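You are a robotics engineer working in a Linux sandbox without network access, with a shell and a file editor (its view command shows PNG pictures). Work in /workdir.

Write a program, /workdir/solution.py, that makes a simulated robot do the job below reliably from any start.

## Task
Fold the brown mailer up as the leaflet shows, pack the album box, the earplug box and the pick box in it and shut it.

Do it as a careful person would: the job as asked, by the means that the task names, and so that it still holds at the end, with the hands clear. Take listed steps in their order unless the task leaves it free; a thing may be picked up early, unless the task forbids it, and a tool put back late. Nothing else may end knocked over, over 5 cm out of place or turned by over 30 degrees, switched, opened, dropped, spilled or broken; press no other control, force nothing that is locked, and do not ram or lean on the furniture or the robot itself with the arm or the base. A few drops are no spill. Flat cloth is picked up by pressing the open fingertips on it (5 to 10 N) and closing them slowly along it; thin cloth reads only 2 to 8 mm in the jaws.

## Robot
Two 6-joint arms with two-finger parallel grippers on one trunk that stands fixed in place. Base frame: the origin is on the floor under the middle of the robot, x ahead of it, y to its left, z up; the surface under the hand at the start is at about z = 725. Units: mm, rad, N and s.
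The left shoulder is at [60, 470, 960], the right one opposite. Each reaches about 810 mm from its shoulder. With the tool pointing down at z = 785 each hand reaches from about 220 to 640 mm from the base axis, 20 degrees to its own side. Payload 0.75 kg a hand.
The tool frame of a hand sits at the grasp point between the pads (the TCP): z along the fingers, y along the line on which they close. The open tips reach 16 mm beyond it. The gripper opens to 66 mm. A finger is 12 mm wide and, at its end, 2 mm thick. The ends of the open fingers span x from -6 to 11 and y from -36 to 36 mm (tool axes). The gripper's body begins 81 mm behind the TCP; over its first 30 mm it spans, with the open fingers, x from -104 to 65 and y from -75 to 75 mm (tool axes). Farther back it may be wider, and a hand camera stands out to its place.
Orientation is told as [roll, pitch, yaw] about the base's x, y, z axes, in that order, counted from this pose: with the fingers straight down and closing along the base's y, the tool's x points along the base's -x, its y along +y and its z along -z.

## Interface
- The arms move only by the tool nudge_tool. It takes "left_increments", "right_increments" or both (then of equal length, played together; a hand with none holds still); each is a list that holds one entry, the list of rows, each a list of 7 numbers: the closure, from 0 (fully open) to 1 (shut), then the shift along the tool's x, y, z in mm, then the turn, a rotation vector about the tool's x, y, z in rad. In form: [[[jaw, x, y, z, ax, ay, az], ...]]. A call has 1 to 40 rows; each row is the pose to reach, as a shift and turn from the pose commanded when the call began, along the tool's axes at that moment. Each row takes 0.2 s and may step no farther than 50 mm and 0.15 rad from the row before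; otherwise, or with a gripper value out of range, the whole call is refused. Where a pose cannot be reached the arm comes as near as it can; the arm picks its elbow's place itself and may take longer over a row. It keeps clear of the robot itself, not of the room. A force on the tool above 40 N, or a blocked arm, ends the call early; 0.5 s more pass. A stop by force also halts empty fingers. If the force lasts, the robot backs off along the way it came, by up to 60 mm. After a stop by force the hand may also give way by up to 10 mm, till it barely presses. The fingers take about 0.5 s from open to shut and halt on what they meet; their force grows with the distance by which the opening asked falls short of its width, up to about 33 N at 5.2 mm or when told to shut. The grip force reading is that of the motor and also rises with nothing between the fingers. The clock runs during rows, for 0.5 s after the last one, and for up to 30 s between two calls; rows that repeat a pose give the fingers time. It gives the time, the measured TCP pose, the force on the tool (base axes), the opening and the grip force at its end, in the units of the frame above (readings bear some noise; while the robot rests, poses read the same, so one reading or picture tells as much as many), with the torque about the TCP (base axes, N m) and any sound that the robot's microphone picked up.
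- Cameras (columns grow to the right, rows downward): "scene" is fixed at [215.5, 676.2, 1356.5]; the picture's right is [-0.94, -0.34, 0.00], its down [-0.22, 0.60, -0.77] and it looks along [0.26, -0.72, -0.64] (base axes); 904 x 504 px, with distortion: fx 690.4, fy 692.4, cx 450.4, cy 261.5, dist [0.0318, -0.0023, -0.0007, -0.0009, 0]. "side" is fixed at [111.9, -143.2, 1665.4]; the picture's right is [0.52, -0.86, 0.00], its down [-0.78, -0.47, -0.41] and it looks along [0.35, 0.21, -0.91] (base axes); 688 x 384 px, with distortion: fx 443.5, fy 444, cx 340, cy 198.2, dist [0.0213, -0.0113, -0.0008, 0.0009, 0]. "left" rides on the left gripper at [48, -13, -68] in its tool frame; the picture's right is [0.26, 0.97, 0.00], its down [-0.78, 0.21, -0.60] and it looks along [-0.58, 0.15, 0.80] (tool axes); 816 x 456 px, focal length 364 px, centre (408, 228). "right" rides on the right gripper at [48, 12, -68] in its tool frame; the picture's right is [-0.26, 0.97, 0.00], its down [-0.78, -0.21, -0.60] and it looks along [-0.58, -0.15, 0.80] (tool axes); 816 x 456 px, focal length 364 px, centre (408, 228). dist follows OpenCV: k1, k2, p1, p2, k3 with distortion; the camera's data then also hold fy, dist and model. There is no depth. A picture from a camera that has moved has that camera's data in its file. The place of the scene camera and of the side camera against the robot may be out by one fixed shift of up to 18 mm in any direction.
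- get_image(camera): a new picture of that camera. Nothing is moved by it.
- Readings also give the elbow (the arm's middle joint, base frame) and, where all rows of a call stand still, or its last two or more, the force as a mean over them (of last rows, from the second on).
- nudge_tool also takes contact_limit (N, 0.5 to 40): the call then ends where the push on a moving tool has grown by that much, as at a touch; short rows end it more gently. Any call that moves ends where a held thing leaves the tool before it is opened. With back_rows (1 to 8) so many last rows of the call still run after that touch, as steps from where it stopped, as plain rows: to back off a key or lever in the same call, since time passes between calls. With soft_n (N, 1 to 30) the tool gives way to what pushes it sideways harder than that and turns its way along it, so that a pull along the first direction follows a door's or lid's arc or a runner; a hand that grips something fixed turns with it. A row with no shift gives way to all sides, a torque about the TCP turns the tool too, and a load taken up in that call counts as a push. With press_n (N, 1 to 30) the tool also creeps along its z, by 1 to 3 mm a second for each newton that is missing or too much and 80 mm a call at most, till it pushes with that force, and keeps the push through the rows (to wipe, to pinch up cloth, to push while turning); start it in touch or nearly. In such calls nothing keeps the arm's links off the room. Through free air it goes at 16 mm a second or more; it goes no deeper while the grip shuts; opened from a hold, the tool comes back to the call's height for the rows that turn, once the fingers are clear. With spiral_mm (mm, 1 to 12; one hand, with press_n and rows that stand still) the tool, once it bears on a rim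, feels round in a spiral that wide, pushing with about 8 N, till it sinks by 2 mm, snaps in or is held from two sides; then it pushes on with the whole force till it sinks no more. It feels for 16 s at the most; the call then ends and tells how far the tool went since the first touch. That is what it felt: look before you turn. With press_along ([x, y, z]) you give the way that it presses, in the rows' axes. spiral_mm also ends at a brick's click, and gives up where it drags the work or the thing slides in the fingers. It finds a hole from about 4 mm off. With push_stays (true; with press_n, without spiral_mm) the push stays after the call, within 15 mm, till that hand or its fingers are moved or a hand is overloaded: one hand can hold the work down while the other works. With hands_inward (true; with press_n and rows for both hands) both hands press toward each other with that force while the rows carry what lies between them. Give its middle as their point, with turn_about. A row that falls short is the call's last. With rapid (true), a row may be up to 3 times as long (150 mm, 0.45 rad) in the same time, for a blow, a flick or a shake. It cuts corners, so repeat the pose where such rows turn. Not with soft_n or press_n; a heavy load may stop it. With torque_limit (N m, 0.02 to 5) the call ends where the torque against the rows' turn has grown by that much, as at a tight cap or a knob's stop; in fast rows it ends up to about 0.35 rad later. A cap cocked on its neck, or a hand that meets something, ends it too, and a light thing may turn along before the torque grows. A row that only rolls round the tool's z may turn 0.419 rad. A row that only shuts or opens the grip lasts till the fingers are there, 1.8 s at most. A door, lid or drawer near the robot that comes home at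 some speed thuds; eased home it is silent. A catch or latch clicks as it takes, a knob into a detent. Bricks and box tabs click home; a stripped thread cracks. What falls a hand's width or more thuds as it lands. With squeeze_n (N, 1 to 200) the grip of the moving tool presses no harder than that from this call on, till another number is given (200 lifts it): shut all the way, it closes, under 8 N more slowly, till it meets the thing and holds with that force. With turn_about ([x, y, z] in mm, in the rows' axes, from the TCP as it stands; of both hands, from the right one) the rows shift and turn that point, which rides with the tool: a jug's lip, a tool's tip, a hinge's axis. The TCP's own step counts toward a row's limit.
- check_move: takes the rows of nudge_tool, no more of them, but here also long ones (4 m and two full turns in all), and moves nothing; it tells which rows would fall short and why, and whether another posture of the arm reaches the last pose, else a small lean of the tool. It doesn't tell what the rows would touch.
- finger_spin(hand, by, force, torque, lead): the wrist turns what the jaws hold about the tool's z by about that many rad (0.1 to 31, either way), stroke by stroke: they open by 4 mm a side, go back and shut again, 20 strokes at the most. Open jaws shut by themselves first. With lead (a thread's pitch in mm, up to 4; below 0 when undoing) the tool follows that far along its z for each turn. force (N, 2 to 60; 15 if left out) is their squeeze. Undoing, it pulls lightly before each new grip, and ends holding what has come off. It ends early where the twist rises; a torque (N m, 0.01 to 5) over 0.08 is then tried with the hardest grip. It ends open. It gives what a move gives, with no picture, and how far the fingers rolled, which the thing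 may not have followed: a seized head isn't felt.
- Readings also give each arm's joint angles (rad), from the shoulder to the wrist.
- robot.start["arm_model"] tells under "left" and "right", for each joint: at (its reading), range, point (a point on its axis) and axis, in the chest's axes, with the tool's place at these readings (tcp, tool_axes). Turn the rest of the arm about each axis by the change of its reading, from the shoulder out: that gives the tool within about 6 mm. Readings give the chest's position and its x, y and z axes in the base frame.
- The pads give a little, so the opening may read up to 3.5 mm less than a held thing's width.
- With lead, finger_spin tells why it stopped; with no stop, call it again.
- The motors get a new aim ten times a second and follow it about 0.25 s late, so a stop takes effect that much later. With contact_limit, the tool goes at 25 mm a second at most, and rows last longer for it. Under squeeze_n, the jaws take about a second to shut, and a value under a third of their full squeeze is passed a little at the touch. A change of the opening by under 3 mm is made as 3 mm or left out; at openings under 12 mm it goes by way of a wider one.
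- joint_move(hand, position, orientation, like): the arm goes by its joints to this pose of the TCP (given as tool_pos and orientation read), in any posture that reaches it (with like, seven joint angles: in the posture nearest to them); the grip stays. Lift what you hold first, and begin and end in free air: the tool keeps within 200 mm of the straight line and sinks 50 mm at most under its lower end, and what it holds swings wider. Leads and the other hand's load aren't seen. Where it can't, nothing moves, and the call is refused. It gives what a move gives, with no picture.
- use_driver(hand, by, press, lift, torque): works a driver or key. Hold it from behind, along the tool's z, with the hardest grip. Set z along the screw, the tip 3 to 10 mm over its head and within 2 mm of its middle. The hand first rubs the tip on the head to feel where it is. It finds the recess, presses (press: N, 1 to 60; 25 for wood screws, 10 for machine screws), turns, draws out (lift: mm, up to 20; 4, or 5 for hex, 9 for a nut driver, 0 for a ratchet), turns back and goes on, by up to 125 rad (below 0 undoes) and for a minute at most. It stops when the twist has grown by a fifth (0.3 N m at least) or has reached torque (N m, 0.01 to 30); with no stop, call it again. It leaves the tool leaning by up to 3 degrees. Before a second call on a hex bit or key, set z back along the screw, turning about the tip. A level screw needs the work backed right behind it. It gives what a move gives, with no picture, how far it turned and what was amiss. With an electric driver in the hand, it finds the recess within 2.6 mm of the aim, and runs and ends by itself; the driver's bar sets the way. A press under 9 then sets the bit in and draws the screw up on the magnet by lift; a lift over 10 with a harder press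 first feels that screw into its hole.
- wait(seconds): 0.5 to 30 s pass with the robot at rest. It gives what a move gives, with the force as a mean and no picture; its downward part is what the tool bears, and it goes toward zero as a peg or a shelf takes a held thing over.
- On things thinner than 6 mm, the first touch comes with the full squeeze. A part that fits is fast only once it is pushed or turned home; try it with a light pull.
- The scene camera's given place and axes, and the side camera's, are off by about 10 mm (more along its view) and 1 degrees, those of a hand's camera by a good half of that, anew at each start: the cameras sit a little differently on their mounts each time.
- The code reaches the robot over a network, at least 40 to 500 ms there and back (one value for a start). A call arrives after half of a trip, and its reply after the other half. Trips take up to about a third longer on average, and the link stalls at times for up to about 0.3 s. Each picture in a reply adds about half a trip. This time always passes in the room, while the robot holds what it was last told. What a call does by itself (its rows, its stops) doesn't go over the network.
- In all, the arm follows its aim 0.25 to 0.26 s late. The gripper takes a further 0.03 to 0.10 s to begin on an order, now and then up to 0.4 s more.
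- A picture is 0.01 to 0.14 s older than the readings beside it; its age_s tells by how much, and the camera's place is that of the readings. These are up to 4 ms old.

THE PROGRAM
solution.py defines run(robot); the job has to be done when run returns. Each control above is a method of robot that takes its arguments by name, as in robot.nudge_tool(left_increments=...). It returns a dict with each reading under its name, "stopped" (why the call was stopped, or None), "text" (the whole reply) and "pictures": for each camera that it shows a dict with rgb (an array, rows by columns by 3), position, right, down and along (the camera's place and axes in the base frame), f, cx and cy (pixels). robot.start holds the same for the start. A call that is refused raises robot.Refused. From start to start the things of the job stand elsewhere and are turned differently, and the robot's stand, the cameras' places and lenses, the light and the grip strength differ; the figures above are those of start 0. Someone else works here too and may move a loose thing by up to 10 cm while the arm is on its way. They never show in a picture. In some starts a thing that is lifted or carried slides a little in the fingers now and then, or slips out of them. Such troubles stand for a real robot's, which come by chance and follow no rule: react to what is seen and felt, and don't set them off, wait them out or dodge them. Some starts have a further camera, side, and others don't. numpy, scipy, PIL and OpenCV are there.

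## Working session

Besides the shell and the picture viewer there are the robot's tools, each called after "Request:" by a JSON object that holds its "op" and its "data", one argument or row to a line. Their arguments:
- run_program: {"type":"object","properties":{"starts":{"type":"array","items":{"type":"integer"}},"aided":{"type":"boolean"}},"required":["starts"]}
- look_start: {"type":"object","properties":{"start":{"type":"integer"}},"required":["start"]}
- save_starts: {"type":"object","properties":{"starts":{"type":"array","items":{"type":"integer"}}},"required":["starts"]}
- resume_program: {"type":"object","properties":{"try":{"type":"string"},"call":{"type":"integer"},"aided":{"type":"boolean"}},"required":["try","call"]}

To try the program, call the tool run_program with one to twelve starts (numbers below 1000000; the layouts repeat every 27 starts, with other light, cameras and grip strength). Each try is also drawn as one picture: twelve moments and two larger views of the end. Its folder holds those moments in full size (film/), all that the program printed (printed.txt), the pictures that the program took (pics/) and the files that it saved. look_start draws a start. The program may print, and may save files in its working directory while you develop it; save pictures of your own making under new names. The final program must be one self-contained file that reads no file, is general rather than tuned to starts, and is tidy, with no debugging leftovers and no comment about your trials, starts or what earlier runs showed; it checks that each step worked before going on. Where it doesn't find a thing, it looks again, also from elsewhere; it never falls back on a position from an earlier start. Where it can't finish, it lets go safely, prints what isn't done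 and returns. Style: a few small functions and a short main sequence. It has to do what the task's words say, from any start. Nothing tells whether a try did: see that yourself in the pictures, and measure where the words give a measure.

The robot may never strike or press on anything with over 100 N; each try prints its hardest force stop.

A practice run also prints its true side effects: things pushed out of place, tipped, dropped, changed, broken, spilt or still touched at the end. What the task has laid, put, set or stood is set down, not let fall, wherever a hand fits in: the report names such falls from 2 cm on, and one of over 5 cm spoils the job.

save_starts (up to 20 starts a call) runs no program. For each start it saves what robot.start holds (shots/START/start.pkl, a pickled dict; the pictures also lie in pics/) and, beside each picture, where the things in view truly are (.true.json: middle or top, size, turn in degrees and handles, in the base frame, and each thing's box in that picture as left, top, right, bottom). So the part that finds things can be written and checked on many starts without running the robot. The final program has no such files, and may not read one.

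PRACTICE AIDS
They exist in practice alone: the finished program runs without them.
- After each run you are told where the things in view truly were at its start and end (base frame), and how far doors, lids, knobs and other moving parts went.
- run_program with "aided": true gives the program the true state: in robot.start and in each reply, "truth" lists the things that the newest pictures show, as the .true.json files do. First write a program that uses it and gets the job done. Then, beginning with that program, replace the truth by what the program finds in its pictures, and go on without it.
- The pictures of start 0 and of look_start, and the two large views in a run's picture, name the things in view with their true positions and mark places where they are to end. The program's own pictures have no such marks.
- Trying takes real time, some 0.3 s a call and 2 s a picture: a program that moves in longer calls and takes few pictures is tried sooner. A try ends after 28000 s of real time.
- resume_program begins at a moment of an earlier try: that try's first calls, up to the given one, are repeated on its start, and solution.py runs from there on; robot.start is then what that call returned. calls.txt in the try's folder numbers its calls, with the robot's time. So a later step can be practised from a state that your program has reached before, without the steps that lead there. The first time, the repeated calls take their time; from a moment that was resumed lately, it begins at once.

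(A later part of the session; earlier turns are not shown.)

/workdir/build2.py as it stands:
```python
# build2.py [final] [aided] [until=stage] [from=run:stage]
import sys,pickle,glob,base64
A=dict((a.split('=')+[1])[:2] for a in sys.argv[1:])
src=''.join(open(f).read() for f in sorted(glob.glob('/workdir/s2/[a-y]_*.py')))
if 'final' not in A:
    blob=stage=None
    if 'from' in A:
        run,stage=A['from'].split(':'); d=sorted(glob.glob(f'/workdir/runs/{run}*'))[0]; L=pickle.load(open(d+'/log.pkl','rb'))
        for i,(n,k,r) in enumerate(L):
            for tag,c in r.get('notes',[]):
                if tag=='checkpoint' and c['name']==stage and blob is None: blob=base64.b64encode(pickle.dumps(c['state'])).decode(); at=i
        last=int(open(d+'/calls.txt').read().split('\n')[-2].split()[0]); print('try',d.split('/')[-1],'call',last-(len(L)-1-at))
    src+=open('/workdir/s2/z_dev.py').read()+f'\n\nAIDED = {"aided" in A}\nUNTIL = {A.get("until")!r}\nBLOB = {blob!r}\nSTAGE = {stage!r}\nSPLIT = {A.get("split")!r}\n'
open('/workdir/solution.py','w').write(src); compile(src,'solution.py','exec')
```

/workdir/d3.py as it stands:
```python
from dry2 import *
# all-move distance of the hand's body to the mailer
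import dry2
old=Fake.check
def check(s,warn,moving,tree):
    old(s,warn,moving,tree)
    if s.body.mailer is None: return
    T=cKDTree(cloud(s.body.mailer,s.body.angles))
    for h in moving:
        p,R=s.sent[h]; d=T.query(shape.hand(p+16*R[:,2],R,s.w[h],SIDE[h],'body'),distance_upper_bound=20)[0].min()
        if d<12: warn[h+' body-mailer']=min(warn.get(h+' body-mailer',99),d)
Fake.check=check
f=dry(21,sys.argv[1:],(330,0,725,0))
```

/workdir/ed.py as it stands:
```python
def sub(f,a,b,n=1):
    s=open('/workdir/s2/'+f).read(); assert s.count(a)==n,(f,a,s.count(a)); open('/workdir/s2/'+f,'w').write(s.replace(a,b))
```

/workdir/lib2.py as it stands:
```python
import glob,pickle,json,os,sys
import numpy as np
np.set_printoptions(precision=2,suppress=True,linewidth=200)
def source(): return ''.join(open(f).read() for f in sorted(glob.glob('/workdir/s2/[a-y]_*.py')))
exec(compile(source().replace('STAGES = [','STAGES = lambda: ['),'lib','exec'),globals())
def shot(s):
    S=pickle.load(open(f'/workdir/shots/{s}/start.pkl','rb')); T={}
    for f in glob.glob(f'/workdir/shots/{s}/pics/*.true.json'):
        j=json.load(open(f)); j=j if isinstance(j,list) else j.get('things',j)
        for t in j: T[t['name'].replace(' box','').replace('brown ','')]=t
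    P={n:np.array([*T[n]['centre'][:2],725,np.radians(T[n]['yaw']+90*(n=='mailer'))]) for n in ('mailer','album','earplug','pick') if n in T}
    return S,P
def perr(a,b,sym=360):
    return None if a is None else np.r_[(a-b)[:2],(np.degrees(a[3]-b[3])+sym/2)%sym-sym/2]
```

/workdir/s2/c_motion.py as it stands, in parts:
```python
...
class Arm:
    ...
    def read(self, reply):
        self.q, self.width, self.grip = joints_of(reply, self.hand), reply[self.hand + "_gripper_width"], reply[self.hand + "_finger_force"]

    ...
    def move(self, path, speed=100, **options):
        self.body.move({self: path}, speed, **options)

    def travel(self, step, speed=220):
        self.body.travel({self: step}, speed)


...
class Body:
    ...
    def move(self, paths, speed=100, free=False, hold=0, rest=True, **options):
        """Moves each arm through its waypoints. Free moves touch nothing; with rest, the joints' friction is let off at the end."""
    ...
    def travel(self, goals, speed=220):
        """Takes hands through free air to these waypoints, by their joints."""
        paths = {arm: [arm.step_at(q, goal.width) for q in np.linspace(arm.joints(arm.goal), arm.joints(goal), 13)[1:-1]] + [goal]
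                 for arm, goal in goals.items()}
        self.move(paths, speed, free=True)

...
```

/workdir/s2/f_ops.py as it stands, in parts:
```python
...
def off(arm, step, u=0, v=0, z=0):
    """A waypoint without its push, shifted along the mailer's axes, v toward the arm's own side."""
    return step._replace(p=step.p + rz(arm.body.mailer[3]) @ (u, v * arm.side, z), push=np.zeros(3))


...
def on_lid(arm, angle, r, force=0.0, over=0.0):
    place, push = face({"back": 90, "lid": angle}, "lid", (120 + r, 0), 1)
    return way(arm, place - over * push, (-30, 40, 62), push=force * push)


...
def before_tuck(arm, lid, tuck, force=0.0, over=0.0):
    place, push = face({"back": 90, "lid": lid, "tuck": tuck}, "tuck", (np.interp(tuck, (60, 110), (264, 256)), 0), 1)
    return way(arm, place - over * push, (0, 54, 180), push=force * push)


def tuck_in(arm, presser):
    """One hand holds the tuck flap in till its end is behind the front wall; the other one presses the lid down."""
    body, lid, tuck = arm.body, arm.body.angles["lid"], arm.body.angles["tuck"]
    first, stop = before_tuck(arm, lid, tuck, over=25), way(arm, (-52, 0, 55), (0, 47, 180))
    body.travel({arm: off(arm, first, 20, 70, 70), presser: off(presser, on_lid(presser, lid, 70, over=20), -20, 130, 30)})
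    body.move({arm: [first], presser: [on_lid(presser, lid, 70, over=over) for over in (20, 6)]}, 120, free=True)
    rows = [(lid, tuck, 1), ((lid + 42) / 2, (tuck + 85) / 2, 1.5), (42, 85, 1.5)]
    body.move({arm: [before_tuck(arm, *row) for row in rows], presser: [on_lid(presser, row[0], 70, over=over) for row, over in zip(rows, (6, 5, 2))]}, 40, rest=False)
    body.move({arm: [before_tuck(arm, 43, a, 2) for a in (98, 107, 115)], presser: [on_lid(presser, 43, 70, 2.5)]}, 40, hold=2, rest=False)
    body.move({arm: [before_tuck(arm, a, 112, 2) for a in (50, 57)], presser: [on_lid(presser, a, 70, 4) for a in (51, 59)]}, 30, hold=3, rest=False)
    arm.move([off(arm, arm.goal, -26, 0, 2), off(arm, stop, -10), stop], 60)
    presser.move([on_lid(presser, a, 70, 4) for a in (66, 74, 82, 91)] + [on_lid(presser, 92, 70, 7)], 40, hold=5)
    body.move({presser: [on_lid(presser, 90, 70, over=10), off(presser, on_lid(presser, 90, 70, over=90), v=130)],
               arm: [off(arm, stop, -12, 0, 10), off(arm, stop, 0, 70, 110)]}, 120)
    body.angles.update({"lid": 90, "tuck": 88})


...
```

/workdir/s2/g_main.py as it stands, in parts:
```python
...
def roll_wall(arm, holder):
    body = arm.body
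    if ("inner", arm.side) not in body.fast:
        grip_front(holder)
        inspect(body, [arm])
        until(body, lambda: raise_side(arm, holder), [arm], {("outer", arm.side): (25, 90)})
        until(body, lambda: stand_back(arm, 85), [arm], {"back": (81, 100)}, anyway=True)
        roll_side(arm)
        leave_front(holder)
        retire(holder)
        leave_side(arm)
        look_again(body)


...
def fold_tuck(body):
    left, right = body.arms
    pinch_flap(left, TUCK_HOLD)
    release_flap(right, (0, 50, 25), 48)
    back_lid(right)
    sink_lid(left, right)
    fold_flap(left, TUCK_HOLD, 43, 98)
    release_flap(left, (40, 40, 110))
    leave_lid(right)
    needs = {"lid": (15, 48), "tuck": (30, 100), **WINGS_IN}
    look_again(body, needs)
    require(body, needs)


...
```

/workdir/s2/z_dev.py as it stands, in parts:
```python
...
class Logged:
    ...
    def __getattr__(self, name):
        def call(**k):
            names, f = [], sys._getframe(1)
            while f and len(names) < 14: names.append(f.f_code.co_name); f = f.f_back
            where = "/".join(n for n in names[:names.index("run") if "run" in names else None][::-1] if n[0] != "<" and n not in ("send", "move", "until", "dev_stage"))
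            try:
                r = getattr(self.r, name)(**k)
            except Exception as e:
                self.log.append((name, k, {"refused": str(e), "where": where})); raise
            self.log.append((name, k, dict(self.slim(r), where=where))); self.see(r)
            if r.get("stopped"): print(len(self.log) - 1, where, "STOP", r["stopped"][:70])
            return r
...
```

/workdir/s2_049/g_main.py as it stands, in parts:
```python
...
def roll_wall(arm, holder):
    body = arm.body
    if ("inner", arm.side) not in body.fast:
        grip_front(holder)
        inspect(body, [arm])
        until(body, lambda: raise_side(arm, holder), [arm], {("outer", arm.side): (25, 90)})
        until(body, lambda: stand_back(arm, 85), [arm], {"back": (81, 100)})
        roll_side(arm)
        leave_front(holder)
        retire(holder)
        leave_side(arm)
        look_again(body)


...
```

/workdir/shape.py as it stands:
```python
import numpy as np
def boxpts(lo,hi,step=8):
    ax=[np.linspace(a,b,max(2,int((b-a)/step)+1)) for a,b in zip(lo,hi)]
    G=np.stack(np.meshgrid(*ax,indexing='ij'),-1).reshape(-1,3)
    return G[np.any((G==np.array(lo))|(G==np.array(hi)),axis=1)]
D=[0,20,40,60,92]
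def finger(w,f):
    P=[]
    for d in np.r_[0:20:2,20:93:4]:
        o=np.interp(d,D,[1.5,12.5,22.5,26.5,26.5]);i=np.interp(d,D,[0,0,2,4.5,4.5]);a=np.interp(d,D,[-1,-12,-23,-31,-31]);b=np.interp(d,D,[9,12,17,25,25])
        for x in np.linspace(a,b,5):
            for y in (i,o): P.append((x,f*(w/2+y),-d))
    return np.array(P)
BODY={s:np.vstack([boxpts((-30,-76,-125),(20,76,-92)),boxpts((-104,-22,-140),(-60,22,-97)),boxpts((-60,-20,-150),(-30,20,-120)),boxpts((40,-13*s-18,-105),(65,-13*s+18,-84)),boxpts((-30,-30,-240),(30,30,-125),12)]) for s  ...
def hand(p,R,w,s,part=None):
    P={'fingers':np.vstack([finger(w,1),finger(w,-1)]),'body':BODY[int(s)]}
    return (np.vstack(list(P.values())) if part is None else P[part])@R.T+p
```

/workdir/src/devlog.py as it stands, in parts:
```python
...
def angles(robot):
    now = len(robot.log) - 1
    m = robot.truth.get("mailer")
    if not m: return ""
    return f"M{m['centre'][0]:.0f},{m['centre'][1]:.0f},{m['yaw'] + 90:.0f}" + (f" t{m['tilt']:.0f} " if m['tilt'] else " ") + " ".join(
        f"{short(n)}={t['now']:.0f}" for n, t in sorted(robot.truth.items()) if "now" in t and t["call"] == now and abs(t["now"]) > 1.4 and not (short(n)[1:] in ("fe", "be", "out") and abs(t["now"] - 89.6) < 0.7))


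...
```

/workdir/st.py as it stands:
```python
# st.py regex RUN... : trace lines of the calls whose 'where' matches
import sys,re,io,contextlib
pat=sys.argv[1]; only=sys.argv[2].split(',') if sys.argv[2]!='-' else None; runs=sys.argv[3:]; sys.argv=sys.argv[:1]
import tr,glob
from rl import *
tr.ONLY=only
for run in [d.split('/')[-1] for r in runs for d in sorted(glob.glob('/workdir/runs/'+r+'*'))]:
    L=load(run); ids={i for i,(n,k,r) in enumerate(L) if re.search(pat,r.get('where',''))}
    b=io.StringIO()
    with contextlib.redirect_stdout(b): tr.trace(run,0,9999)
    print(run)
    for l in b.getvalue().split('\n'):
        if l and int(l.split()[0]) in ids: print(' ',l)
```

```bash
cd /workdir && cat dry2.py; time python3 dry2.py 2>&1 | tail -40 | cut -c1-200
```

```text
# dry run of s2 on a kinematic stand-in: reach, clearance warnings, low-height map
import lib2
from lib2 import *
import shape
from scipy.spatial import cKDTree
def cloud(pose, angles, step=8):
    out=[]
    for name,(parent,crease,direction,outline) in PANELS.items():
        key=(name,step)
        if key not in cloud.c:
            lo,hi=outline.min(0),outline.max(0); G=np.stack(np.meshgrid(*[np.linspace(a,b,int((b-a)/step)+2) for a,b in zip(lo,hi)]),-1).reshape(-1,2)
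            G=G[[cv2.pointPolygonTest(outline.astype(np.float32),tuple(map(float,g)),True)>-0.5 for g in G]]
            cloud.c[key]=np.c_[G,np.full(len(G),1.4)]
        out.append(placed(pose,folded(angles,name,cloud.c[key])))
    return np.vstack(out)
cloud.c={}
class Fake:
    class Refused(Exception): pass
    def __init__(s,start):
        s.start=dict(start); s.last=dict(start); s.n=0; s.t=0; s.warn={}; s.tag=''; s.body=None
        s.sent={h:fk(h,joints_of(start,h)) for h in SIDE}; s.w={h:start[h+'_gripper_width'] for h in SIDE}
        s.low=np.full(PLAN.shape[:2],999.); s.map=True; s.trace=[]
    def reply(s):
        r=dict(s.last); r['stopped']=None; r['text']=''; r['time']=s.t; r['heard']='click'; r['pictures']={}
        for h in SIDE:
            q=ik(h,*s.sent[h]); k=-SIDE[h]; r[h+'_joint angles']=[k*q[0],q[1],0,q[2],k*q[3],q[4],k*q[5]]; r[h+'_gripper_width']=s.w[h]
        s.n+=1; return r
    def check(s,warn,moving,tree):
        P={}
        def note(k,v): warn[k]=min(warn.get(k,1e9),v)
        for h in SIDE:
            p,R=s.sent[h]; q=ik(h,p,R); w=np.linalg.norm(p-HAND*R[:,2]-shoulder(h))
            P[h]=X=shape.hand(p+16*R[:,2],R,s.w[h],SIDE[h])
            if h not in moving: continue
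            if w>590: note(h+' reach',605-w)
            m=np.minimum(q-JOINT_RANGE[:,0],JOINT_RANGE[:,1]-q)
            for j in np.flatnonzero(m<0.1): note(f'{h} j{j}',np.degrees(m[j]))
            if q[4]<0.12: note(h+' wrist straight',np.degrees(q[4]))
            d=np.linalg.norm(np.c_[np.maximum(X[:,0]-180,0),np.maximum(X[:,2]-833,0)],axis=1).min()
            if d<15: note(h+' platform',d)
            L=X[abs(X[:,1])<330]
            if len(L):
                d=(-(L[:,0]-585)*0.866+(L[:,2]-725)*0.5)[L[:,2]<1000]
                if len(d) and d.min()<10: note(h+' leaflet',d.min())
            z=shape.hand(p+16*R[:,2],R,s.w[h],SIDE[h],'body')[:,2].min()-725
            if z<10: note(h+' body-table',z)
            if tree is not None:
                d=tree.query(X,distance_upper_bound=20)[0].min()
                if d<14: note(h+' travel-mailer',d)
                if X[:,2].min()<725+25: note(h+' travel-low',X[:,2].min()-725)
            if s.map:
                ij=np.round((X[:,:2]-PLAN[0,0,:2])/CELL).astype(int); ok=(ij>=0).all(1)&(ij<PLAN.shape[:2]).all(1)
                np.minimum.at(s.low,tuple(ij[ok].T),X[ok,2]-725)
        d=cKDTree(P['left']).query(P['right'],distance_upper_bound=30)[0].min()
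        if d<20: note('hands',d)
    def nudge_tool(s,left_increments=None,right_increments=None,**k):
        rows={h:r[0] for h,r in (('left',left_increments),('right',right_increments)) if r}; s0=dict(s.sent); warn={}
        names=[]; f=sys._getframe()
        while f: names.append(f.f_code.co_name); f=f.f_back
        travel='travel' in names
        names=[n for n in names if n not in ('nudge_tool','send','move','travel','<lambda>','until','<module>','dry','<listcomp>')]
        tree=cKDTree(cloud(s.body.mailer,s.body.angles)) if travel and s.body.mailer is not None else None
        for i in range(len(next(iter(rows.values())))):
            for h in rows:
                r=rows[h][i]; p,R=s0[h]; new=(p+R@r[1:4],R@rotmat(r[4:7]))
                if np.linalg.norm(new[0]-s.sent[h][0])>50 or np.linalg.norm(rotvec(s.sent[h][1].T@new[1]))>0.15: warn[h+' STEP']=i
                s.sent[h]=new; s.w[h]=66*(1-r[0])
            s.check(warn,rows,tree); s.t+=0.2
        s.t+=0.8
        for k,v in warn.items(): s.warn.setdefault(k,[]).append(('/'.join(names[::-1][:1]+names[:1])+f'#{s.n+1}',round(float(v))))
        return s.reply()
    def joint_move(s,hand,position,orientation,**k):
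        s.sent[hand]=(np.array(position),Rotation.from_euler('xyz',orientation).as_matrix()@DOWN); s.t+=3; return s.reply()
    def wait(s,seconds): s.t+=seconds; return s.reply()
    def dev_box(s,*a): pass
def dry(s,stages,mailer=None,show=True):
    S,P=shot(s); f=Fake(S); lib2.Arm.aim=lambda s,q,*a:q; lib2.inspect=lambda *a,**k:None; lib2.sight_box=lambda *a:0; lib2.slipped=lambda *a:(np.zeros(3),np.eye(3)); lib2.check_box=lambda *a:None; lib2.pinch=lambda arm,*a,**k:arm.move([arm.goal._replace(width=0.0)]); lib2.in_tray=lambda *a:True
    f.body=body=Body(f); body.mailer=P.pop('mailer'); body.boxes=P; body.table=0
    if mailer is not None: body.mailer=np.array(mailer,float)
    for arm in body.arms: body.jump(arm, Step(np.array([330, 300 * arm.side, 930.0]), tool(-60 * arm.side), 66.0))
    for st in stages:
        f.map=st!='pack'; t=f.t; getattr(lib2,st)(body)
        if show: print(st,round(f.t-t),end='; ')
    if show:
        print('\ntime',round(f.t),'calls',f.n)
        for k,v in f.warn.items(): print('!!',k,' '.join(f'{a}:{b}' for a,b in v)[:400])
    return f
ALL='lift_back raise_lid lift_front stand_walls fold_ears roll_right bend_lid roll_left pack fold_left_wing shut press_seams'.split()
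if __name__=='__main__':
    f=dry(21,ALL,(285,40,725,0.2)); g=dry(21,ALL[:1],(335,30,725,-0.2))
    np.save('low.npy',np.array([f.low,g.low]))
lift_back 91; raise_lid 51; lift_front 81; stand_walls 68; fold_ears 122; roll_right 94; bend_lid 39; roll_left 94; pack 127; fold_left_wing 51; shut 156; press_seams 26; 
time 1006 calls 293
!! hands lift_front/raise_wall#65:18 lift_front/raise_wall#67:19 roll_right/roll_side#142:20 roll_left/roll_side#182:20 shut/tuck_in#282:14
!! left platform stand_walls/overfold#82:15 shut/tuck_in#281:11
!! right leaflet roll_right/stand_back#134:9 roll_right/stand_back#136:10 pack/hover#192:1 pack/pick_up#193:-15 pack/pick_up#194:0 pack/pick_up#195:9
!! right j1 roll_right/stand_back#134:3 roll_right/stand_back#135:3 roll_right/stand_back#136:4
!! left leaflet roll_left/stand_back#174:9 roll_left/stand_back#176:10 pack/pick_up#206:8
!! left j1 roll_left/stand_back#174:3 roll_left/stand_back#175:3 roll_left/stand_back#176:4
!! left travel-mailer pack/set_down#209:3
lift_back 91; 
time 97 calls 31
real	0m38.181s
user	0m36.224s
sys	0m0.087s
```

```bash
cd /workdir && python3 - <<'E'
from ed import sub
sub('g_main.py','''{"back": (81, 100)}, anyway=True)''','''{"back": (81, 100)})''')
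E
python3 d3.py lift_back raise_lid lift_front stand_walls fold_ears roll_right bend_lid roll_left fold_left_wing shut 2>&1 | cut -c1-420; python3 build2.py from=050_start20:shut
```

```text
lift_back 74; raise_lid 50; lift_front 81; stand_walls 68; fold_ears 122; roll_right 74; bend_lid 39; roll_left 74; fold_left_wing 49; shut 156; 
time 794 calls 231
!! hands lift_front/raise_wall#59:18 lift_front/raise_wall#61:19 roll_right/roll_side#131:20 roll_left/roll_side#166:20 shut/tuck_in#229:14
!! left body-mailer stand_walls/overfold#69:2 stand_walls/overfold#70:0 stand_walls/overfold#71:1 stand_walls/overfold#72:1 fold_ears/fold_ear#88:8 fold_ears/fold_ear#92:9 fold_ears/fold_ear#93:1 fold_ears/fold_ear#94:7 bend_lid/open_lid#145:0 bend_lid/open_lid#146:2
!! left platform stand_walls/overfold#76:15 shut/tuck_in#228:11
!! right body-mailer fold_ears/fold_ear#105:8 fold_ears/fold_ear#109:9 fold_ears/fold_ear#110:1 fold_ears/fold_ear#111:7 roll_right/roll_side#130:10 roll_right/roll_side#131:7 roll_right/roll_side#132:7 roll_right/leave_side#136:4 roll_right/leave_side#137:10 shut/tuck_in#229:2 shut/tuck_in#230:3
try 050_start20 call 539
```

Request:
{"op": "resume_program", "data": {
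  "try": "050_start20",
  "call": 539,
  "aided": true
}}

```text
start 20: the program ran to its end; ended at 1516 s after 171 calls; force stops 0; side effects: none; picture: runs/052_start20/film.png
truly, at the start (base frame, mm): brown mailer middle [350.0, 4.0, 726.0], turned -113.0 degrees; album box middle [485.0, 286.0, 733.0], turned 143.0 degrees; brown mailer inside top [354.0, 2.0, 728.0], turned -113.0 degrees; earplug box middle [388.0, -256.0, 733.0], turned 32.0 degrees; pick box middle [617.0, 286.0, 733.0], turned 99.0 degrees; brown mailer right front ear middle [234.0, -56.0, 726.0], turned to -0.0 degrees (shut 90.0, open 0.0); brown mailer right outer wall middle [303.0, -105.0, 726.0], turned to -0.0 degrees (shut 90.0, open 0.0); brown mailer right wall top middle [288.0, -141.0, 726.0], turned to -0.0 degrees (shut 90.0, open 0.0); brown mailer front wall middle [273.0, 37.0, 726.0], turned to 0.0 degrees (shut 90.0, open 0.0); brown mailer right inner wall middle [273.0, -176.0, 726.0], turned to -0.0 degrees (shut 90.0, open 0.0); brown mailer right back ear middle [386.0, -122.0, 726.0], turned to 0.0 degrees (shut 90.0, open 0.0); brown mailer left inner wall middle [428.0, 184.0, 726.0], turned to -0.0 degrees (shut 90.0, open 0.0); brown mailer left wall top middle [413.0, 149.0, 726.0], turned to -0.0 degrees (shut 90.0, open 0.0); brown mailer left front ear middle [314.0, 130.0, 726.0], turned to -0.0 degrees (shut 90.0, open 0.0); brown mailer left outer wall middle [397.0, 113.0, 726.0], turned to -0.0 degrees (shut 90.0, open 0.0); brown mailer back wall middle [428.0, -30.0, 726.0], turned to -0.0 degrees (shut 90.0, open 0.0)
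truly, at the end (base frame, mm): brown mailer middle [386.0, -1.0, 726.0], turned -88.0 degrees; earplug box middle [387.0, -2.0, 736.0], turned -179.0 degrees; brown mailer right wall top middle [388.0, -82.0, 798.0], turned to 84.7 degrees (shut 90.0, open 0.0); brown mailer left wall top middle [384.0, 79.0, 798.0], turned to 84.8 degrees (shut 90.0, open 0.0); brown mailer right lid wing middle [383.0, -74.0, 795.0], turned to 88.7 degrees (shut 90.0, open 0.0); brown mailer left lid wing middle [379.0, 71.0, 795.0], turned to 88.7 degrees (shut 90.0, open 0.0); brown mailer right outer wall middle [388.0, -85.0, 762.0], turned to 89.6 degrees (shut 90.0, open 0.0); brown mailer left outer wall middle [384.0, 82.0, 762.0], turned to 89.6 degrees (shut 90.0, open 0.0); brown mailer left front ear middle [357.0, 78.0, 760.0], turned to 89.4 degrees (shut 90.0, open 0.0); brown mailer left inner wall middle [384.0, 75.0, 764.0], turned to 94.6 degrees (shut 90.0, open 0.0); brown mailer tuck flap middle [319.0, -3.0, 828.0], turned to 47.5 degrees (shut 90.0, open 0.0); brown mailer lid middle [391.0, -1.0, 819.0], turned to 62.5 degrees (shut 90.0, open 0.0); brown mailer front wall middle [338.0, -3.0, 762.0], turned to 91.0 degrees (shut 90.0, open 0.0); brown mailer back wall middle [434.0, 0.0, 762.0], turned to 91.1 degrees (shut 90.0, open 0.0); mailer leaflet middle [740.0, -7.0, 858.0], turned -92.0 degrees
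truly, parts that move: brown mailer right front ear turns from 90 (shut) to 0 (open) degrees: -0 at the start, -30.7 to 151.7 on the way, 89.4 at the end; brown mailer right outer wall turns from 90 (shut) to 0 (open) degrees: -0 at the start, -0.1 to 90.3 on the way, 89.6 at the end; brown mailer right wall top turns from 90 (shut) to 0 (open) degrees: -0 at the start, -0 to 98.1 on the way, 84.7 at the end; brown mailer front wall turns from 90 (shut) to 0 (open) degrees: 0 at the start, 0 to 149.6 on the way, 91 at the end; brown mailer right inner wall turns from 90 (shut) to 0 (open) degrees: -0 at the start, -0.1 to 109.6 on the way, 94.7 at the end; brown mailer right back ear turns from 90 (shut) to 0 (open) degrees: 0 at the start, -61.1 to 142.5 on the way, 89.4 at the end; brown mailer left inner wall turns from 90 (shut) to 0 (open) degrees: -0 at the start, -0 to 109 on the way, 94.6 at the end; brown mailer left wall top turns from 90 (shut) to 0 (open) degrees: -0 at the start, -0 to 98.1 on the way, 84.8 at the end
shut: these creases did not stay folded: ['lid']
shut: these creases did not stay folded: ['lid']
shut: these creases did not stay folded: ['lid']
shut: these creases did not stay folded: ['lid']
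Not done: shut, press_seams
cpu 24
```

```bash
cd /workdir && python3 tr.py 052_start20 28 110 'lid,wing,tuck' | cut -c1-210; python3 an3.py 052_start20 | cut -c1-200
```

```text
29 split_send l(-107,146,160.9)(-58,146,204.9)F(2,-1,-2) |M377,0,0 Lwing=88 Rwing=89 lid=42
30 split_send l(-67,54,150.5)(-18,55,194.7)F(-2,2,1) |M377,0,0 Lwing=88 Rwing=89 lid=42
31 split_send l(-43,53,170.6)F(-1,-0,-1) |M377,1,0 Lwing=88 Rwing=89 lid=42
32 split_send r(-57,-85,113.8)(-57,-63,113.7)F(2,5,-4) |M377,0,0 Lwing=88 Rwing=88 lid=42
33 split_send r(-58,-136,138.4)(-59,-114,138.2)F(-1,1,-3) |M377,0,0 Lwing=88 Rwing=88 lid=41
34 split_send r(29,-129,174.3)F(-2,-0,1) |M377,0,0 Lwing=88 Rwing=88 lid=41
35 split_send r(38,-0,94.0)F(8,6,1) |M377,0,0 Lwing=88 Rwing=88 lid=41
36 split_send l(-67,54,140.1)F(1,-0,2) r(32,-0,88.9)F(5,3,1) |M376,0,1 Lwing=89 Rwing=89 lid=58 tuck=2
37 split_send l(-40,54,173.6)F(-1,0,0) r(39,-0,93.1)F(4,2,2) |M375,0,1 Lwing=88 Rwing=88 lid=40
38 split_send l(-44,54,112.3)F(-2,2,2) |M377,-1,0 Lwing=88 Rwing=88 lid=43 tuck=95
39 split_send l(-54,54,142.1)F(1,-1,-2) |M376,-1,0 Lwing=88 Rwing=88 lid=41 tuck=50
40 split_send l(-71,106,131.5)(-72,106,153.2)F(-1,-2,-4) |M376,-1,0 Lwing=88 Rwing=88 lid=41 tuck=50
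41 split_send l(-32,147,240.3)(-32,147,262.1)F(-2,-0,-2) |M376,-1,0 Lwing=88 Rwing=88 lid=41 tuck=50
42 split_send r(53,-137,175.2)F(7,3,-1) |M375,-1,0 Lwing=88 Rwing=88 lid=35 tuck=50
43 split_send l(12,185,164.5)(-53,184,164.3)F(-2,2,-1) r(16,-182,164.0)(-50,-183,163.8)F(4,4,-1) |M375,-1,0 Lwing=88 Rwing=88 tuck=50
48 split_send l(-36,71,248.6)F(0,4,-0) r(4,-129,171.2)F(-2,-1,0) |M375,-1,0 Lwing=88 Rwing=88 lid=35 tuck=50
49 split_send l(-56,-0,179.3)F(-1,5,-0) r(12,0,131.8)F(4,3,-2) |M375,-1,0 Lwing=88 Rwing=88 lid=36 tuck=50
50 split_send l(-54,-2,117.6)F(-3,4,2) r(6,0,127.6)F(8,8,-1) |M375,-1,0 Lwing=88 Rwing=88 lid=42 tuck=85
51 split_send l(-41,-2,103.4)F(-7,6,3) r(-4,0,124.5)F(8,6,-1) |M381,-1,-1 Lwing=88 Rwing=88 lid=49 tuck=107
52 split_send l(-49,-4,86.9)F(-3,-1,3) r(-5,-0,123.6)F(10,4,7) |M381,-1,-1 Lwing=88 Rwing=88 lid=49 tuck=106
53 split_send l(-63,-6,56.5)F(-2,4,2) |M381,0,-1 Lwing=89 Rwing=89 lid=62 tuck=97
54 split_send r(-35,1,80.7)F(-3,-4,15) |M385,0,-1 Lwing=89 Rwing=89 lid=86 tuck=56
55 split_send l(-58,77,165.3)F(2,-3,-2) r(-32,-123,163.0)F(2,3,-2) |M383,-7,2 Lwing=89 Rwing=89 lid=64 tuck=53
56 split_send l(11,189,167.1)(-55,191,166.6)F(1,-2,-1) r(1,-178,165.4)(-65,-176,165.3)F(1,1,-2) |M383,-7,2 Lwing=89 Rwing=89 lid=64 tuck=53
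61 split_send l(-22,40,140.6)F(-1,2,-0) |M383,-7,2 Lwing=89 Rwing=89 lid=64 tuck=53
62 split_send l(-26,-2,86.3)F(-0,2,2) |M384,-7,2 Lwing=89 Rwing=89 lid=79 tuck=53
63 split_send l(-26,-2,76.6)F(-4,4,10) |M385,-7,2 Lwing=89 Rwing=89 lid=87 tuck=43
64 split_send l(-23,98,149.3)F(5,-7,-1) |M384,-6,2 Lwing=89 Rwing=89 lid=60 tuck=48
65 split_send l(13,183,165.6)(-53,182,165.1)F(5,-6,-1) r(12,-185,164.7)(-54,-185,164.6)F(-2,-1,-0) |M384,-6,2 Lwing=89 Rwing=89 lid=60 tuck=48
70 split_send l(-24,40,141.1)F(-5,7,-1) |M384,-6,2 Lwing=89 Rwing=89 lid=60 tuck=48
71 split_send l(-24,-2,88.6)F(-6,8,1) |M384,-6,2 Lwing=89 Rwing=89 lid=77 tuck=48
72 split_send l(-25,-3,76.8)F(1,-4,10) |M384,-6,2 Lwing=89 Rwing=89 lid=87 tuck=43
73 split_send l(-23,98,149.9)F(2,-4,-0) |M384,-5,2 Lwing=89 Rwing=89 lid=61 tuck=48
74 split_send l(12,182,165.5)(-53,182,165.2)F(5,-5,-0) r(12,-187,164.6)(-54,-187,164.7)F(-0,-0,0) |M384,-5,2 Lwing=89 Rwing=89 lid=61 tuck=48
79 split_send l(11,183,165.3)(-55,183,165.1)F(3,-4,-1) |M384,-5,2 Lwing=89 Rwing=89 lid=61 tuck=48
80 split_send l(12,224,165.9)(-53,223,165.7)F(4,-3,0) |M384,-5,2 Lwing=89 Rwing=89 lid=61 tuck=48
81 jump l(12,224,165.9)(-53,224,165.7)F(-1,1,-0) |M384,-5,2 Lwing=89 Rwing=89 lid=61 tuck=48
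82 split_send r(12,-187,164.6)(-54,-187,164.6)F(1,1,-0) |M384,-5,2 Lwing=89 Rwing=89 lid=61 tuck=48
83 split_send r(11,-226,163.9)(-55,-226,164.0)F(2,2,-1) |M384,-5,2 Lwing=89 Rwing=89 lid=61 tuck=48
84 jump r(11,-226,163.9)(-55,-226,164.0)F(0,1,-0) |M384,-5,2 Lwing=89 Rwing=89 lid=61 tuck=48
85 split_send l(10,185,165.2)(-56,185,165.1)F(-3,3,-1) r(12,-186,164.3)(-54,-186,164.5)F(-3,-4,-1) |M384,-5,2 Lwing=89 Rwing=89 lid=61 tuck=48
90 split_send l(-24,40,141.3)F(-5,7,-1) |M384,-5,2 Lwing=89 Rwing=89 lid=61 tuck=48
91 split_send l(-26,-2,84.8)F(3,-5,1) |M384,-5,2 Lwing=89 Rwing=89 lid=80 tuck=48
92 split_send l(-27,-2,76.2)F(-4,6,12) |M384,-5,2 Lwing=89 Rwing=89 lid=87 tuck=41
93 split_send l(-25,99,150.7)F(0,-1,-1) |M384,-5,2 Lwing=89 Rwing=89 lid=62 tuck=48
94 split_send l(11,183,165.2)(-55,183,165.3)F(4,-4,-0) r(12,-184,164.7)(-54,-185,164.6)F(4,4,-1) |M384,-5,2 Lwing=89 Rwing=89 lid=62 tuck=48
99 split_send l(-24,41,140.1)F(-5,7,-1) |M384,-5,2 Lwing=89 Rwing=89 lid=62 tuck=48
100 split_send l(-28,-2,87.0)F(1,-2,2) |M385,-5,2 Lwing=89 Rwing=89 lid=78 tuck=48
101 split_send l(-27,-3,76.7)F(1,-2,12) |M385,-5,2 Lwing=89 Rwing=89 lid=87 tuck=42
102 split_send l(-26,100,150.3)F(-1,2,-1) |M385,-4,2 Lwing=89 Rwing=89 lid=62 tuck=48
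103 split_send l(10,182,165.6)(-56,182,165.4)F(4,-4,-0) r(11,-186,164.2)(-55,-186,164.4)F(-1,-1,-0) |M385,-4,2 Lwing=89 Rwing=89 lid=62 tuck=48
108 split_send l(8,186,163.3)(-58,185,163.6)F(-1,0,-0) |M385,-4,2 Lwing=89 Rwing=89 lid=62 tuck=48
109 split_send l(11,224,165.8)(-55,224,165.4)F(4,-4,0) |M385,-4,2 Lwing=89 Rwing=89 lid=62 tuck=48
110 jump l(10,224,165.7)(-55,224,165.5)F(-1,2,-1) |M385,-4,2 Lwing=89 Rwing=89 lid=62 tuck=48
== 052_start20
7 ['shut'] r M375,0,0 e[0.2, 0.0, 0.5] lid=-20/-20 Lwing=66/66 
18 ['shut'] l M375,1,0 e[-0.2, -1.1, 1.3] lid=-13/-13 Lwing=66/68 Rwing=51/56 
28 ['shut'] l M377,1,0 e[-1.2, -0.7, 0.7] lid=42/43 Lwing=88/88 Rwing=89/87 
47 ['shut'] lr M375,-1,0 e[-0.2, 0.4, 0.6] lid=35/38 tuck=50/47 Lwing=88/88 Rwing=88/87 
60 ['shut'] lr M383,-7,2 e[-0.6, 0.4, 0.3] lid=64/65 tuck=53/52 Lwing=89/87 Rwing=89/88 
69 ['shut'] lr M384,-6,2 e[-1.3, -0.4, 0.2] lid=60/61 tuck=48/47 Lwing=89/87 Rwing=89/88 
78 ['shut'] lr M384,-5,2 e[-1.4, -0.2, 0.3] lid=61/62 tuck=48/46 Lwing=89/86 Rwing=89/87 
89 ['retire'] lr M384,-5,2 e[-1.9, -0.0, 0.2] lid=61/62 tuck=48/47 Lwing=89/84 Rwing=89/87 
98 ['shut'] lr M384,-5,2 e[-1.8, 0.2, 0.2] lid=62/63 tuck=48/47 Lwing=89/84 Rwing=89/90 
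107 ['shut'] lr M385,-4,2 e[-2.4, -0.6, 0.1] lid=62/63 tuck=48/47 Lwing=89/82 Rwing=89/90 
118 ['retire'] lr M385,-4,2 e[-2.5, -0.3, 0.0] lid=62/63 tuck=48/47 Lwing=89/80 Rwing=89/89 
127 ['shut'] lr M384,-3,2 e[-1.3, -0.4, 0.0] lid=62/64 tuck=48/47 Lwing=89/78 Rwing=89/89 
136 ['shut'] lr M385,-2,2 e[-1.7, -0.7, -0.0] lid=62/63 tuck=48/47 Lwing=89/78 Rwing=89/89 
147 ['retire'] lr M385,-2,2 e[-1.9, -0.7, -0.1] lid=62/63 tuck=48/47 Lwing=89/78 Rwing=89/89 
156 ['shut'] lr M386,-2,2 e[-1.8, -0.0, 0.0] lid=62/64 tuck=48/47 Lwing=89/79 Rwing=89/90 
165 ['shut'] lr M386,-1,2 e[-1.7, -0.1, -0.2] lid=62/64 tuck=48/47 Lwing=89/79 Rwing=89/91 
```

```bash
cd /workdir && python3 - <<'E'
from ed import sub
s=open('s2/f_ops.py').read()
a=s.index('    body.travel({arm: off(arm, first, 20, 70, 70)'); b=s.index('    arm.move([off(arm, arm.goal, -26, 0, 2)')
s=s[:a]+'''    body.travel({arm: off(arm, first, 20, 70, 70), presser: off(presser, on_lid(presser, lid, 58, over=20), -20, 130, 30)})
    body.move({arm: [first], presser: [on_lid(presser, lid, 58, over=over) for over in (20, 6)]}, 120, free=True)
    rows = [(lid, tuck, 1), ((lid + 37) / 2, (tuck + 88) / 2, 1.5), (37, 88, 1.5)]
    body.move({arm: [before_tuck(arm, *row) for row in rows],
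               presser: [on_lid(presser, row[0], 58, over=over) for row, over in zip(rows, (6, 5, 2))]}, 40, rest=False)
    body.move({arm: [before_tuck(arm, 38, a, 2) for a in (100, 111, 122)], presser: [on_lid(presser, 38, 58, 2.5)]}, 40, hold=2, rest=False)
    body.move({arm: [before_tuck(arm, *row, 2) for row in ((48, 118), (57, 113))],
               presser: [on_lid(presser, a, r, 4) for a, r in ((48, 64), (59, 70))]}, 30, hold=3, rest=False)
'''+s[b:]
open('s2/f_ops.py','w').write(s)
E
python3 build2.py from=050_start20:shut until=press_seams; sed -i 's/if n\[0\] != "<" and n not in ("send", /if n[0] != "<" and n not in ("split_send", "send", /' s2/z_dev.py; python3 build2.py from=050_start20:shut until=press_seams
```

```text
try 050_start20 call 539
try 050_start20 call 539
```

Request:
{"op": "resume_program", "data": {
  "try": "050_start20",
  "call": 539,
  "aided": true
}}

```text
start 20: the program ran to its end; ended at 1517 s after 171 calls; force stops 0; side effects: none; picture: runs/053_start20/film.png
truly, at the start (base frame, mm): brown mailer middle [350.0, 4.0, 726.0], turned -113.0 degrees; album box middle [485.0, 286.0, 733.0], turned 143.0 degrees; brown mailer inside top [354.0, 2.0, 728.0], turned -113.0 degrees; earplug box middle [388.0, -256.0, 733.0], turned 32.0 degrees; pick box middle [617.0, 286.0, 733.0], turned 99.0 degrees; brown mailer right front ear middle [234.0, -56.0, 726.0], turned to -0.0 degrees (shut 90.0, open 0.0); brown mailer right outer wall middle [303.0, -105.0, 726.0], turned to -0.0 degrees (shut 90.0, open 0.0); brown mailer right wall top middle [288.0, -141.0, 726.0], turned to -0.0 degrees (shut 90.0, open 0.0); brown mailer front wall middle [273.0, 37.0, 726.0], turned to 0.0 degrees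 (shut 90.0, open 0.0); brown mailer right inner wall middle [273.0, -176.0, 726.0], turned to -0.0 degrees (shut 90.0, open 0.0); brown mailer right back ear middle [386.0, -122.0, 726.0], turned to 0.0 degrees (shut 90.0, open 0.0); brown mailer left inner wall middle [428.0, 184.0, 726.0], turned to -0.0 degrees (shut 90.0, open 0.0); brown mailer left wall top middle [413.0, 149.0, 726.0], turned to -0.0 degrees (shut 90.0, open 0.0); brown mailer left front ear middle [314.0, 130.0, 726.0], turned to -0.0 degrees (shut 90.0, open 0.0); brown mailer left outer wall middle [397.0, 113.0, 726.0], turned to -0.0 degrees (shut 90.0, open 0.0); brown mailer back wall middle [428.0, -30.0, 726.0], turned to -0.0 degrees (shut 90.0, open 0.0)
truly, at the end (base frame, mm): brown mailer middle [387.0, -8.0, 726.0], turned -87.0 degrees; earplug box middle [388.0, -9.0, 736.0], turned -177.0 degrees; pick box middle [388.0, -7.0, 752.0], turned -177.0 degrees; brown mailer right wall top middle [392.0, -88.0, 798.0], turned to 84.7 degrees (shut 90.0, open 0.0); brown mailer left wall top middle [383.0, 72.0, 798.0], turned to 84.6 degrees (shut 90.0, open 0.0); brown mailer right lid wing middle [386.0, -81.0, 795.0], turned to 88.7 degrees (shut 90.0, open 0.0); brown mailer left lid wing middle [378.0, 64.0, 795.0], turned to 88.7 degrees (shut 90.0, open 0.0); brown mailer right outer wall middle [392.0, -92.0, 762.0], turned to 89.6 degrees (shut 90.0, open 0.0); brown mailer left outer wall middle [383.0, 75.0, 762.0], turned to 89.6 degrees (shut 90.0, open 0.0); brown mailer left front ear middle [356.0, 70.0, 760.0], turned to 89.4 degrees (shut 90.0, open 0.0); brown mailer left inner wall middle [383.0, 68.0, 764.0], turned to 94.8 degrees (shut 90.0, open 0.0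); brown mailer tuck flap middle [321.0, -12.0, 828.0], turned to 48.7 degrees (shut 90.0, open 0.0); brown mailer lid middle [393.0, -8.0, 819.0], turned to 62.5 degrees (shut 90.0, open 0.0); brown mailer front wall middle [339.0, -11.0, 762.0], turned to 91.0 degrees (shut 90.0, open 0.0); brown mailer back wall middle [436.0, -6.0, 762.0], turned to 91.1 degrees (shut 90.0, open 0.0); mailer leaflet middle [740.0, -7.0, 858.0], turned -92.0 degrees
truly, parts that move: brown mailer right front ear turns from 90 (shut) to 0 (open) degrees: -0 at the start, -0 to 89.4 on the way, 89.4 at the end; brown mailer right outer wall turns from 90 (shut) to 0 (open) degrees: -0 at the start, -0 to 89.6 on the way, 89.6 at the end; brown mailer right wall top turns from 90 (shut) to 0 (open) degrees: -0 at the start, -0 to 85.1 on the way, 84.7 at the end; brown mailer front wall turns from 90 (shut) to 0 (open) degrees: 0 at the start, 0 to 91.1 on the way, 91 at the end; brown mailer right inner wall turns from 90 (shut) to 0 (open) degrees: -0 at the start, -0 to 94.7 on the way, 94.7 at the end; brown mailer right back ear turns from 90 (shut) to 0 (open) degrees: 0 at the start, 0 to 89.4 on the way, 89.4 at the end; brown mailer left inner wall turns from 90 (shut) to 0 (open) degrees: -0 at the start, -0 to 95.1 on the way, 94.8 at the end; brown mailer left wall top turns from 90 (shut) to 0 (open) degrees: -0 at the start, -0 to 85.4 on the way, 84.6 at the end
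shut: these creases did not stay folded: ['lid']
shut: these creases did not stay folded: ['lid']
shut: these creases did not stay folded: ['lid']
shut: these creases did not stay folded: ['lid']
Not done: shut, press_seams
cpu 23
```

```bash
cd /workdir; python3 st.py 'tuck_in$|leave_lid$|sink' 'lid,wing,tuck' 053 | cut -c1-170
```

```text
053_start20
  36 sink_lid l(-68,55,140.0)F(0,-1,2) r(32,2,88.9)F(6,5,-0) |M377,-1,0 Lwing=89 Rwing=89 lid=58 tuck=3
  37 sink_lid l(-42,55,172.2)F(-1,-1,-1) r(38,1,93.2)F(-5,-5,1) |M376,-1,0 Lwing=88 Rwing=88 lid=41
  42 leave_lid r(52,-137,175.5)F(7,4,0) |M376,-1,0 Lwing=88 Rwing=88 lid=38 tuck=51
  49 tuck_in l(-60,-0,173.8)F(-1,5,0) r(17,1,124.0)F(4,4,0) |M376,-1,0 Lwing=88 Rwing=88 lid=38 tuck=51
  50 tuck_in l(-52,-2,122.7)F(-3,6,3) r(15,-1,121.3)F(2,1,4) |M381,-1,-1 Lwing=88 Rwing=88 lid=40 tuck=82
  51 tuck_in l(-38,-4,108.4)F(-6,5,3) r(5,-0,117.8)F(7,3,-1) |M384,-2,-2 Lwing=88 Rwing=88 lid=48 tuck=109
  52 tuck_in l(-53,-4,85.2)F(-5,-2,4) r(-4,-1,120.3)F(12,5,5) |M384,-3,-2 t3 Lwing=88 Rwing=88 lid=49 tuck=108
  53 tuck_in l(-62,-9,56.7)F(-3,4,2) |M380,2,-1 Lwing=89 Rwing=89 lid=62 tuck=98
  54 tuck_in r(-33,-0,81.0)F(-6,-8,17) |M385,1,-1 Lwing=89 Rwing=89 lid=85 tuck=58
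  55 tuck_in l(-54,85,164.5)F(1,-0,-2) r(-33,-118,162.5)F(3,3,-2) |M382,-12,3 Lwing=89 Rwing=89 lid=62 tuck=55
```

```bash
cd /workdir && python3 - <<'E'
from ed import sub
s=open('s2/f_ops.py').read()
a=s.index('    body.travel({arm: off(arm, first, 20, 70, 70)'); b=s.index('    body.angles.update({"lid": 90, "tuck": 88})')
s=s[:a]+'''    body.travel({arm: off(arm, first, 20, 70, 70), presser: off(presser, behind(lid, over=20), -20, 130, 50)})
    body.move({arm: [first], presser: [behind(lid, over=over) for over in (20, 4)]}, 120, free=True)
    rows = [(lid, tuck, 1), ((lid + 39) / 2, (tuck + 87) / 2, 1.5), (39, 87, 1.5)]
    body.move({arm: [before_tuck(arm, *row) for row in rows], presser: [behind(row[0], over=over) for row, over in zip(rows, (4, 4, 2))]}, 40, rest=False)
    body.move({arm: [before_tuck(arm, 40, a, 2) for a in (99, 110, 120)], presser: [behind(39, 2.5)]}, 40, hold=2, rest=False)
    body.move({arm: [before_tuck(arm, *row, 2) for row in ((48, 117), (57, 113))], presser: [behind(48, 4), behind(59, 5)]}, 30, hold=3, rest=False)
    arm.move([off(arm, arm.goal, -26, 0, 2), off(arm, stop, -10), stop], 60)
    presser.move([behind(a, 5) for a in (66, 74, 82, 91)] + [behind(92, 8)], 40, hold=5)
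    body.move({presser: [behind(90, over=10), off(presser, behind(90, over=90), v=130)],
               arm: [off(arm, stop, -12, 0, 10), off(arm, stop, 0, 70, 110)]}, 120)
'''+s[b:]
s=s.replace('''presses the lid down."""
''','''presses the lid down."""
    def behind(angle, force=0.0, over=0.0):
        return on_lid(presser, angle, 45, force, over)
''')
open('s2/f_ops.py','w').write(s)
E
python3 build2.py from=050_start20:shut until=press_seams
```

```text
try 050_start20 call 539
```

Request:
{"op": "resume_program", "data": {
  "try": "050_start20",
  "call": 539,
  "aided": true
}}

```text
start 20: the program ran to its end; ended at 1343 s after 60 calls; force stops 0; side effects: none; picture: runs/054_start20/film.png
truly, at the start (base frame, mm): brown mailer middle [350.0, 4.0, 726.0], turned -113.0 degrees; album box middle [485.0, 286.0, 733.0], turned 143.0 degrees; brown mailer inside top [354.0, 2.0, 728.0], turned -113.0 degrees; earplug box middle [388.0, -256.0, 733.0], turned 32.0 degrees; pick box middle [617.0, 286.0, 733.0], turned 99.0 degrees; brown mailer right front ear middle [234.0, -56.0, 726.0], turned to -0.0 degrees (shut 90.0, open 0.0); brown mailer right outer wall middle [303.0, -105.0, 726.0], turned to -0.0 degrees (shut 90.0, open 0.0); brown mailer right wall top middle [288.0, -141.0, 726.0], turned to -0.0 degrees (shut 90.0, open 0.0); brown mailer front wall middle [273.0, 37.0, 726.0], turned to 0.0 degrees (shut 90.0, open 0.0); brown mailer right inner wall middle [273.0, -176.0, 726.0], turned to -0.0 degrees (shut 90.0, open 0.0); brown mailer right back ear middle [386.0, -122.0, 726.0], turned to 0.0 degrees (shut 90.0, open 0.0); brown mailer left inner wall middle [428.0, 184.0, 726.0], turned to -0.0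 degrees (shut 90.0, open 0.0); brown mailer left wall top middle [413.0, 149.0, 726.0], turned to -0.0 degrees (shut 90.0, open 0.0); brown mailer left front ear middle [314.0, 130.0, 726.0], turned to -0.0 degrees (shut 90.0, open 0.0); brown mailer left outer wall middle [397.0, 113.0, 726.0], turned to -0.0 degrees (shut 90.0, open 0.0); brown mailer back wall middle [428.0, -30.0, 726.0], turned to -0.0 degrees (shut 90.0, open 0.0)
truly, at the end (base frame, mm): brown mailer left wall top middle [366.0, 82.0, 798.0], turned to 84.5 degrees (shut 90.0, open 0.0); brown mailer right wall top middle [372.0, -78.0, 798.0], turned to 85.1 degrees (shut 90.0, open 0.0); brown mailer right outer wall middle [372.0, -81.0, 762.0], turned to 89.6 degrees (shut 90.0, open 0.0); brown mailer left outer wall middle [366.0, 86.0, 762.0], turned to 89.6 degrees (shut 90.0, open 0.0); brown mailer left lid wing middle [370.0, 75.0, 770.0], turned to 89.2 degrees (shut 90.0, open 0.0); brown mailer right lid wing middle [375.0, -70.0, 770.0], turned to 89.2 degrees (shut 90.0, open 0.0); brown mailer right inner wall middle [372.0, -74.0, 763.0], turned to 94.3 degrees (shut 90.0, open 0.0); brown mailer left inner wall middle [366.0, 78.0, 764.0], turned to 94.9 degrees (shut 90.0, open 0.0); brown mailer lid middle [370.0, 2.0, 796.0], turned to 91.5 degrees (shut 90.0, open 0.0); brown mailer tuck flap middle [323.0, 0.0, 763.0], turned to 88.1 degrees (shut 90.0, open 0.0); brown mailer front wall middle [320.0, 0.0, 762.0], turned to 90.1 degrees (shut 90.0, open 0.0); brown mailer back wall middle [418.0, 4.0, 762.0], turned to 90.2 degrees (shut 90.0, open 0.0); mailer leaflet middle [740.0, -7.0, 858.0], turned -92.0 degrees
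truly, parts that move: brown mailer right front ear turns from 90 (shut) to 0 (open) degrees: -0 at the start, -0 to 89.4 on the way, 89.4 at the end; brown mailer right outer wall turns from 90 (shut) to 0 (open) degrees: -0 at the start, -0 to 89.6 on the way, 89.6 at the end; brown mailer right wall top turns from 90 (shut) to 0 (open) degrees: -0 at the start, -0 to 85.1 on the way, 85.1 at the end; brown mailer front wall turns from 90 (shut) to 0 (open) degrees: 0 at the start, 0 to 91.1 on the way, 90.1 at the end; brown mailer right inner wall turns from 90 (shut) to 0 (open) degrees: -0 at the start, -0 to 94.3 on the way, 94.3 at the end; brown mailer right back ear turns from 90 (shut) to 0 (open) degrees: 0 at the start, 0 to 89.4 on the way, 89.4 at the end; brown mailer left inner wall turns from 90 (shut) to 0 (open) degrees: -0 at the start, -0 to 94.9 on the way, 94.9 at the end; brown mailer left wall top turns from 90 (shut) to 0 (open) degrees: -0 at the start, -0 to 85.7 on the way, 84.5 at the end
cpu 8
```

```bash
cd /workdir; python3 st.py 'tuck_in$|leave_lid$|sink' 'lid,wing,tuck' 054 | cut -c1-170
```

```text
054_start20
  36 sink_lid l(-66,52,140.4)F(1,-1,3) r(33,-0,88.6)F(3,2,0) |M375,0,0 Lwing=89 Rwing=89 lid=58 tuck=3
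  37 sink_lid l(-41,52,171.7)F(-1,-1,0) r(38,-0,92.9)F(-4,-4,1) |M375,0,0 Lwing=88 Rwing=88 lid=41
  42 leave_lid r(51,-140,174.9)F(2,2,-1) |M376,1,0 Lwing=88 Rwing=88 lid=35 tuck=50
  49 tuck_in l(-54,1,180.1)F(-1,6,-0) r(26,1,114.6)F(6,5,0) |M376,1,0 Lwing=88 Rwing=88 lid=35 tuck=50
  50 tuck_in l(-49,-2,120.9)F(-4,7,4) r(26,-1,108.7)F(6,4,-3) |M375,1,-1 Lwing=88 Rwing=88 lid=39 tuck=88
  51 tuck_in l(-30,-4,106.3)F(-5,6,3) r(25,-1,108.8)F(10,6,-2) |M375,1,-1 Lwing=88 Rwing=88 lid=40 tuck=122
  52 tuck_in l(-37,-0,83.3)F(-2,-1,2) r(16,0,98.2)F(11,5,2) |M374,0,-1 Lwing=89 Rwing=89 lid=59 tuck=125
  53 tuck_in l(-49,-6,62.7)F(-7,8,8) |M366,3,1 Lwing=89 Rwing=89 lid=61 tuck=110
  54 tuck_in r(9,-1,74.1)F(-4,-2,10) |M369,3,2 Lwing=89 Rwing=89 lid=92 tuck=88
  55 tuck_in l(-43,69,166.7)F(0,-3,-2) r(6,-132,162.9)F(3,2,-1) |M369,2,2 Lwing=89 Rwing=89 lid=92 tuck=88
```

```bash
cd /workdir && sed -i 's/^    sink_lid(left, right)$/    pass  # sink_lid(left, right)/' s2/g_main.py && python3 build2.py from=050_start20:shut until=press_seams && sed -i 's/^    pass  # sink_lid(left, right)$/    sink_lid(left, right)/' s2/g_main.py
```

```text
try 050_start20 call 539
```

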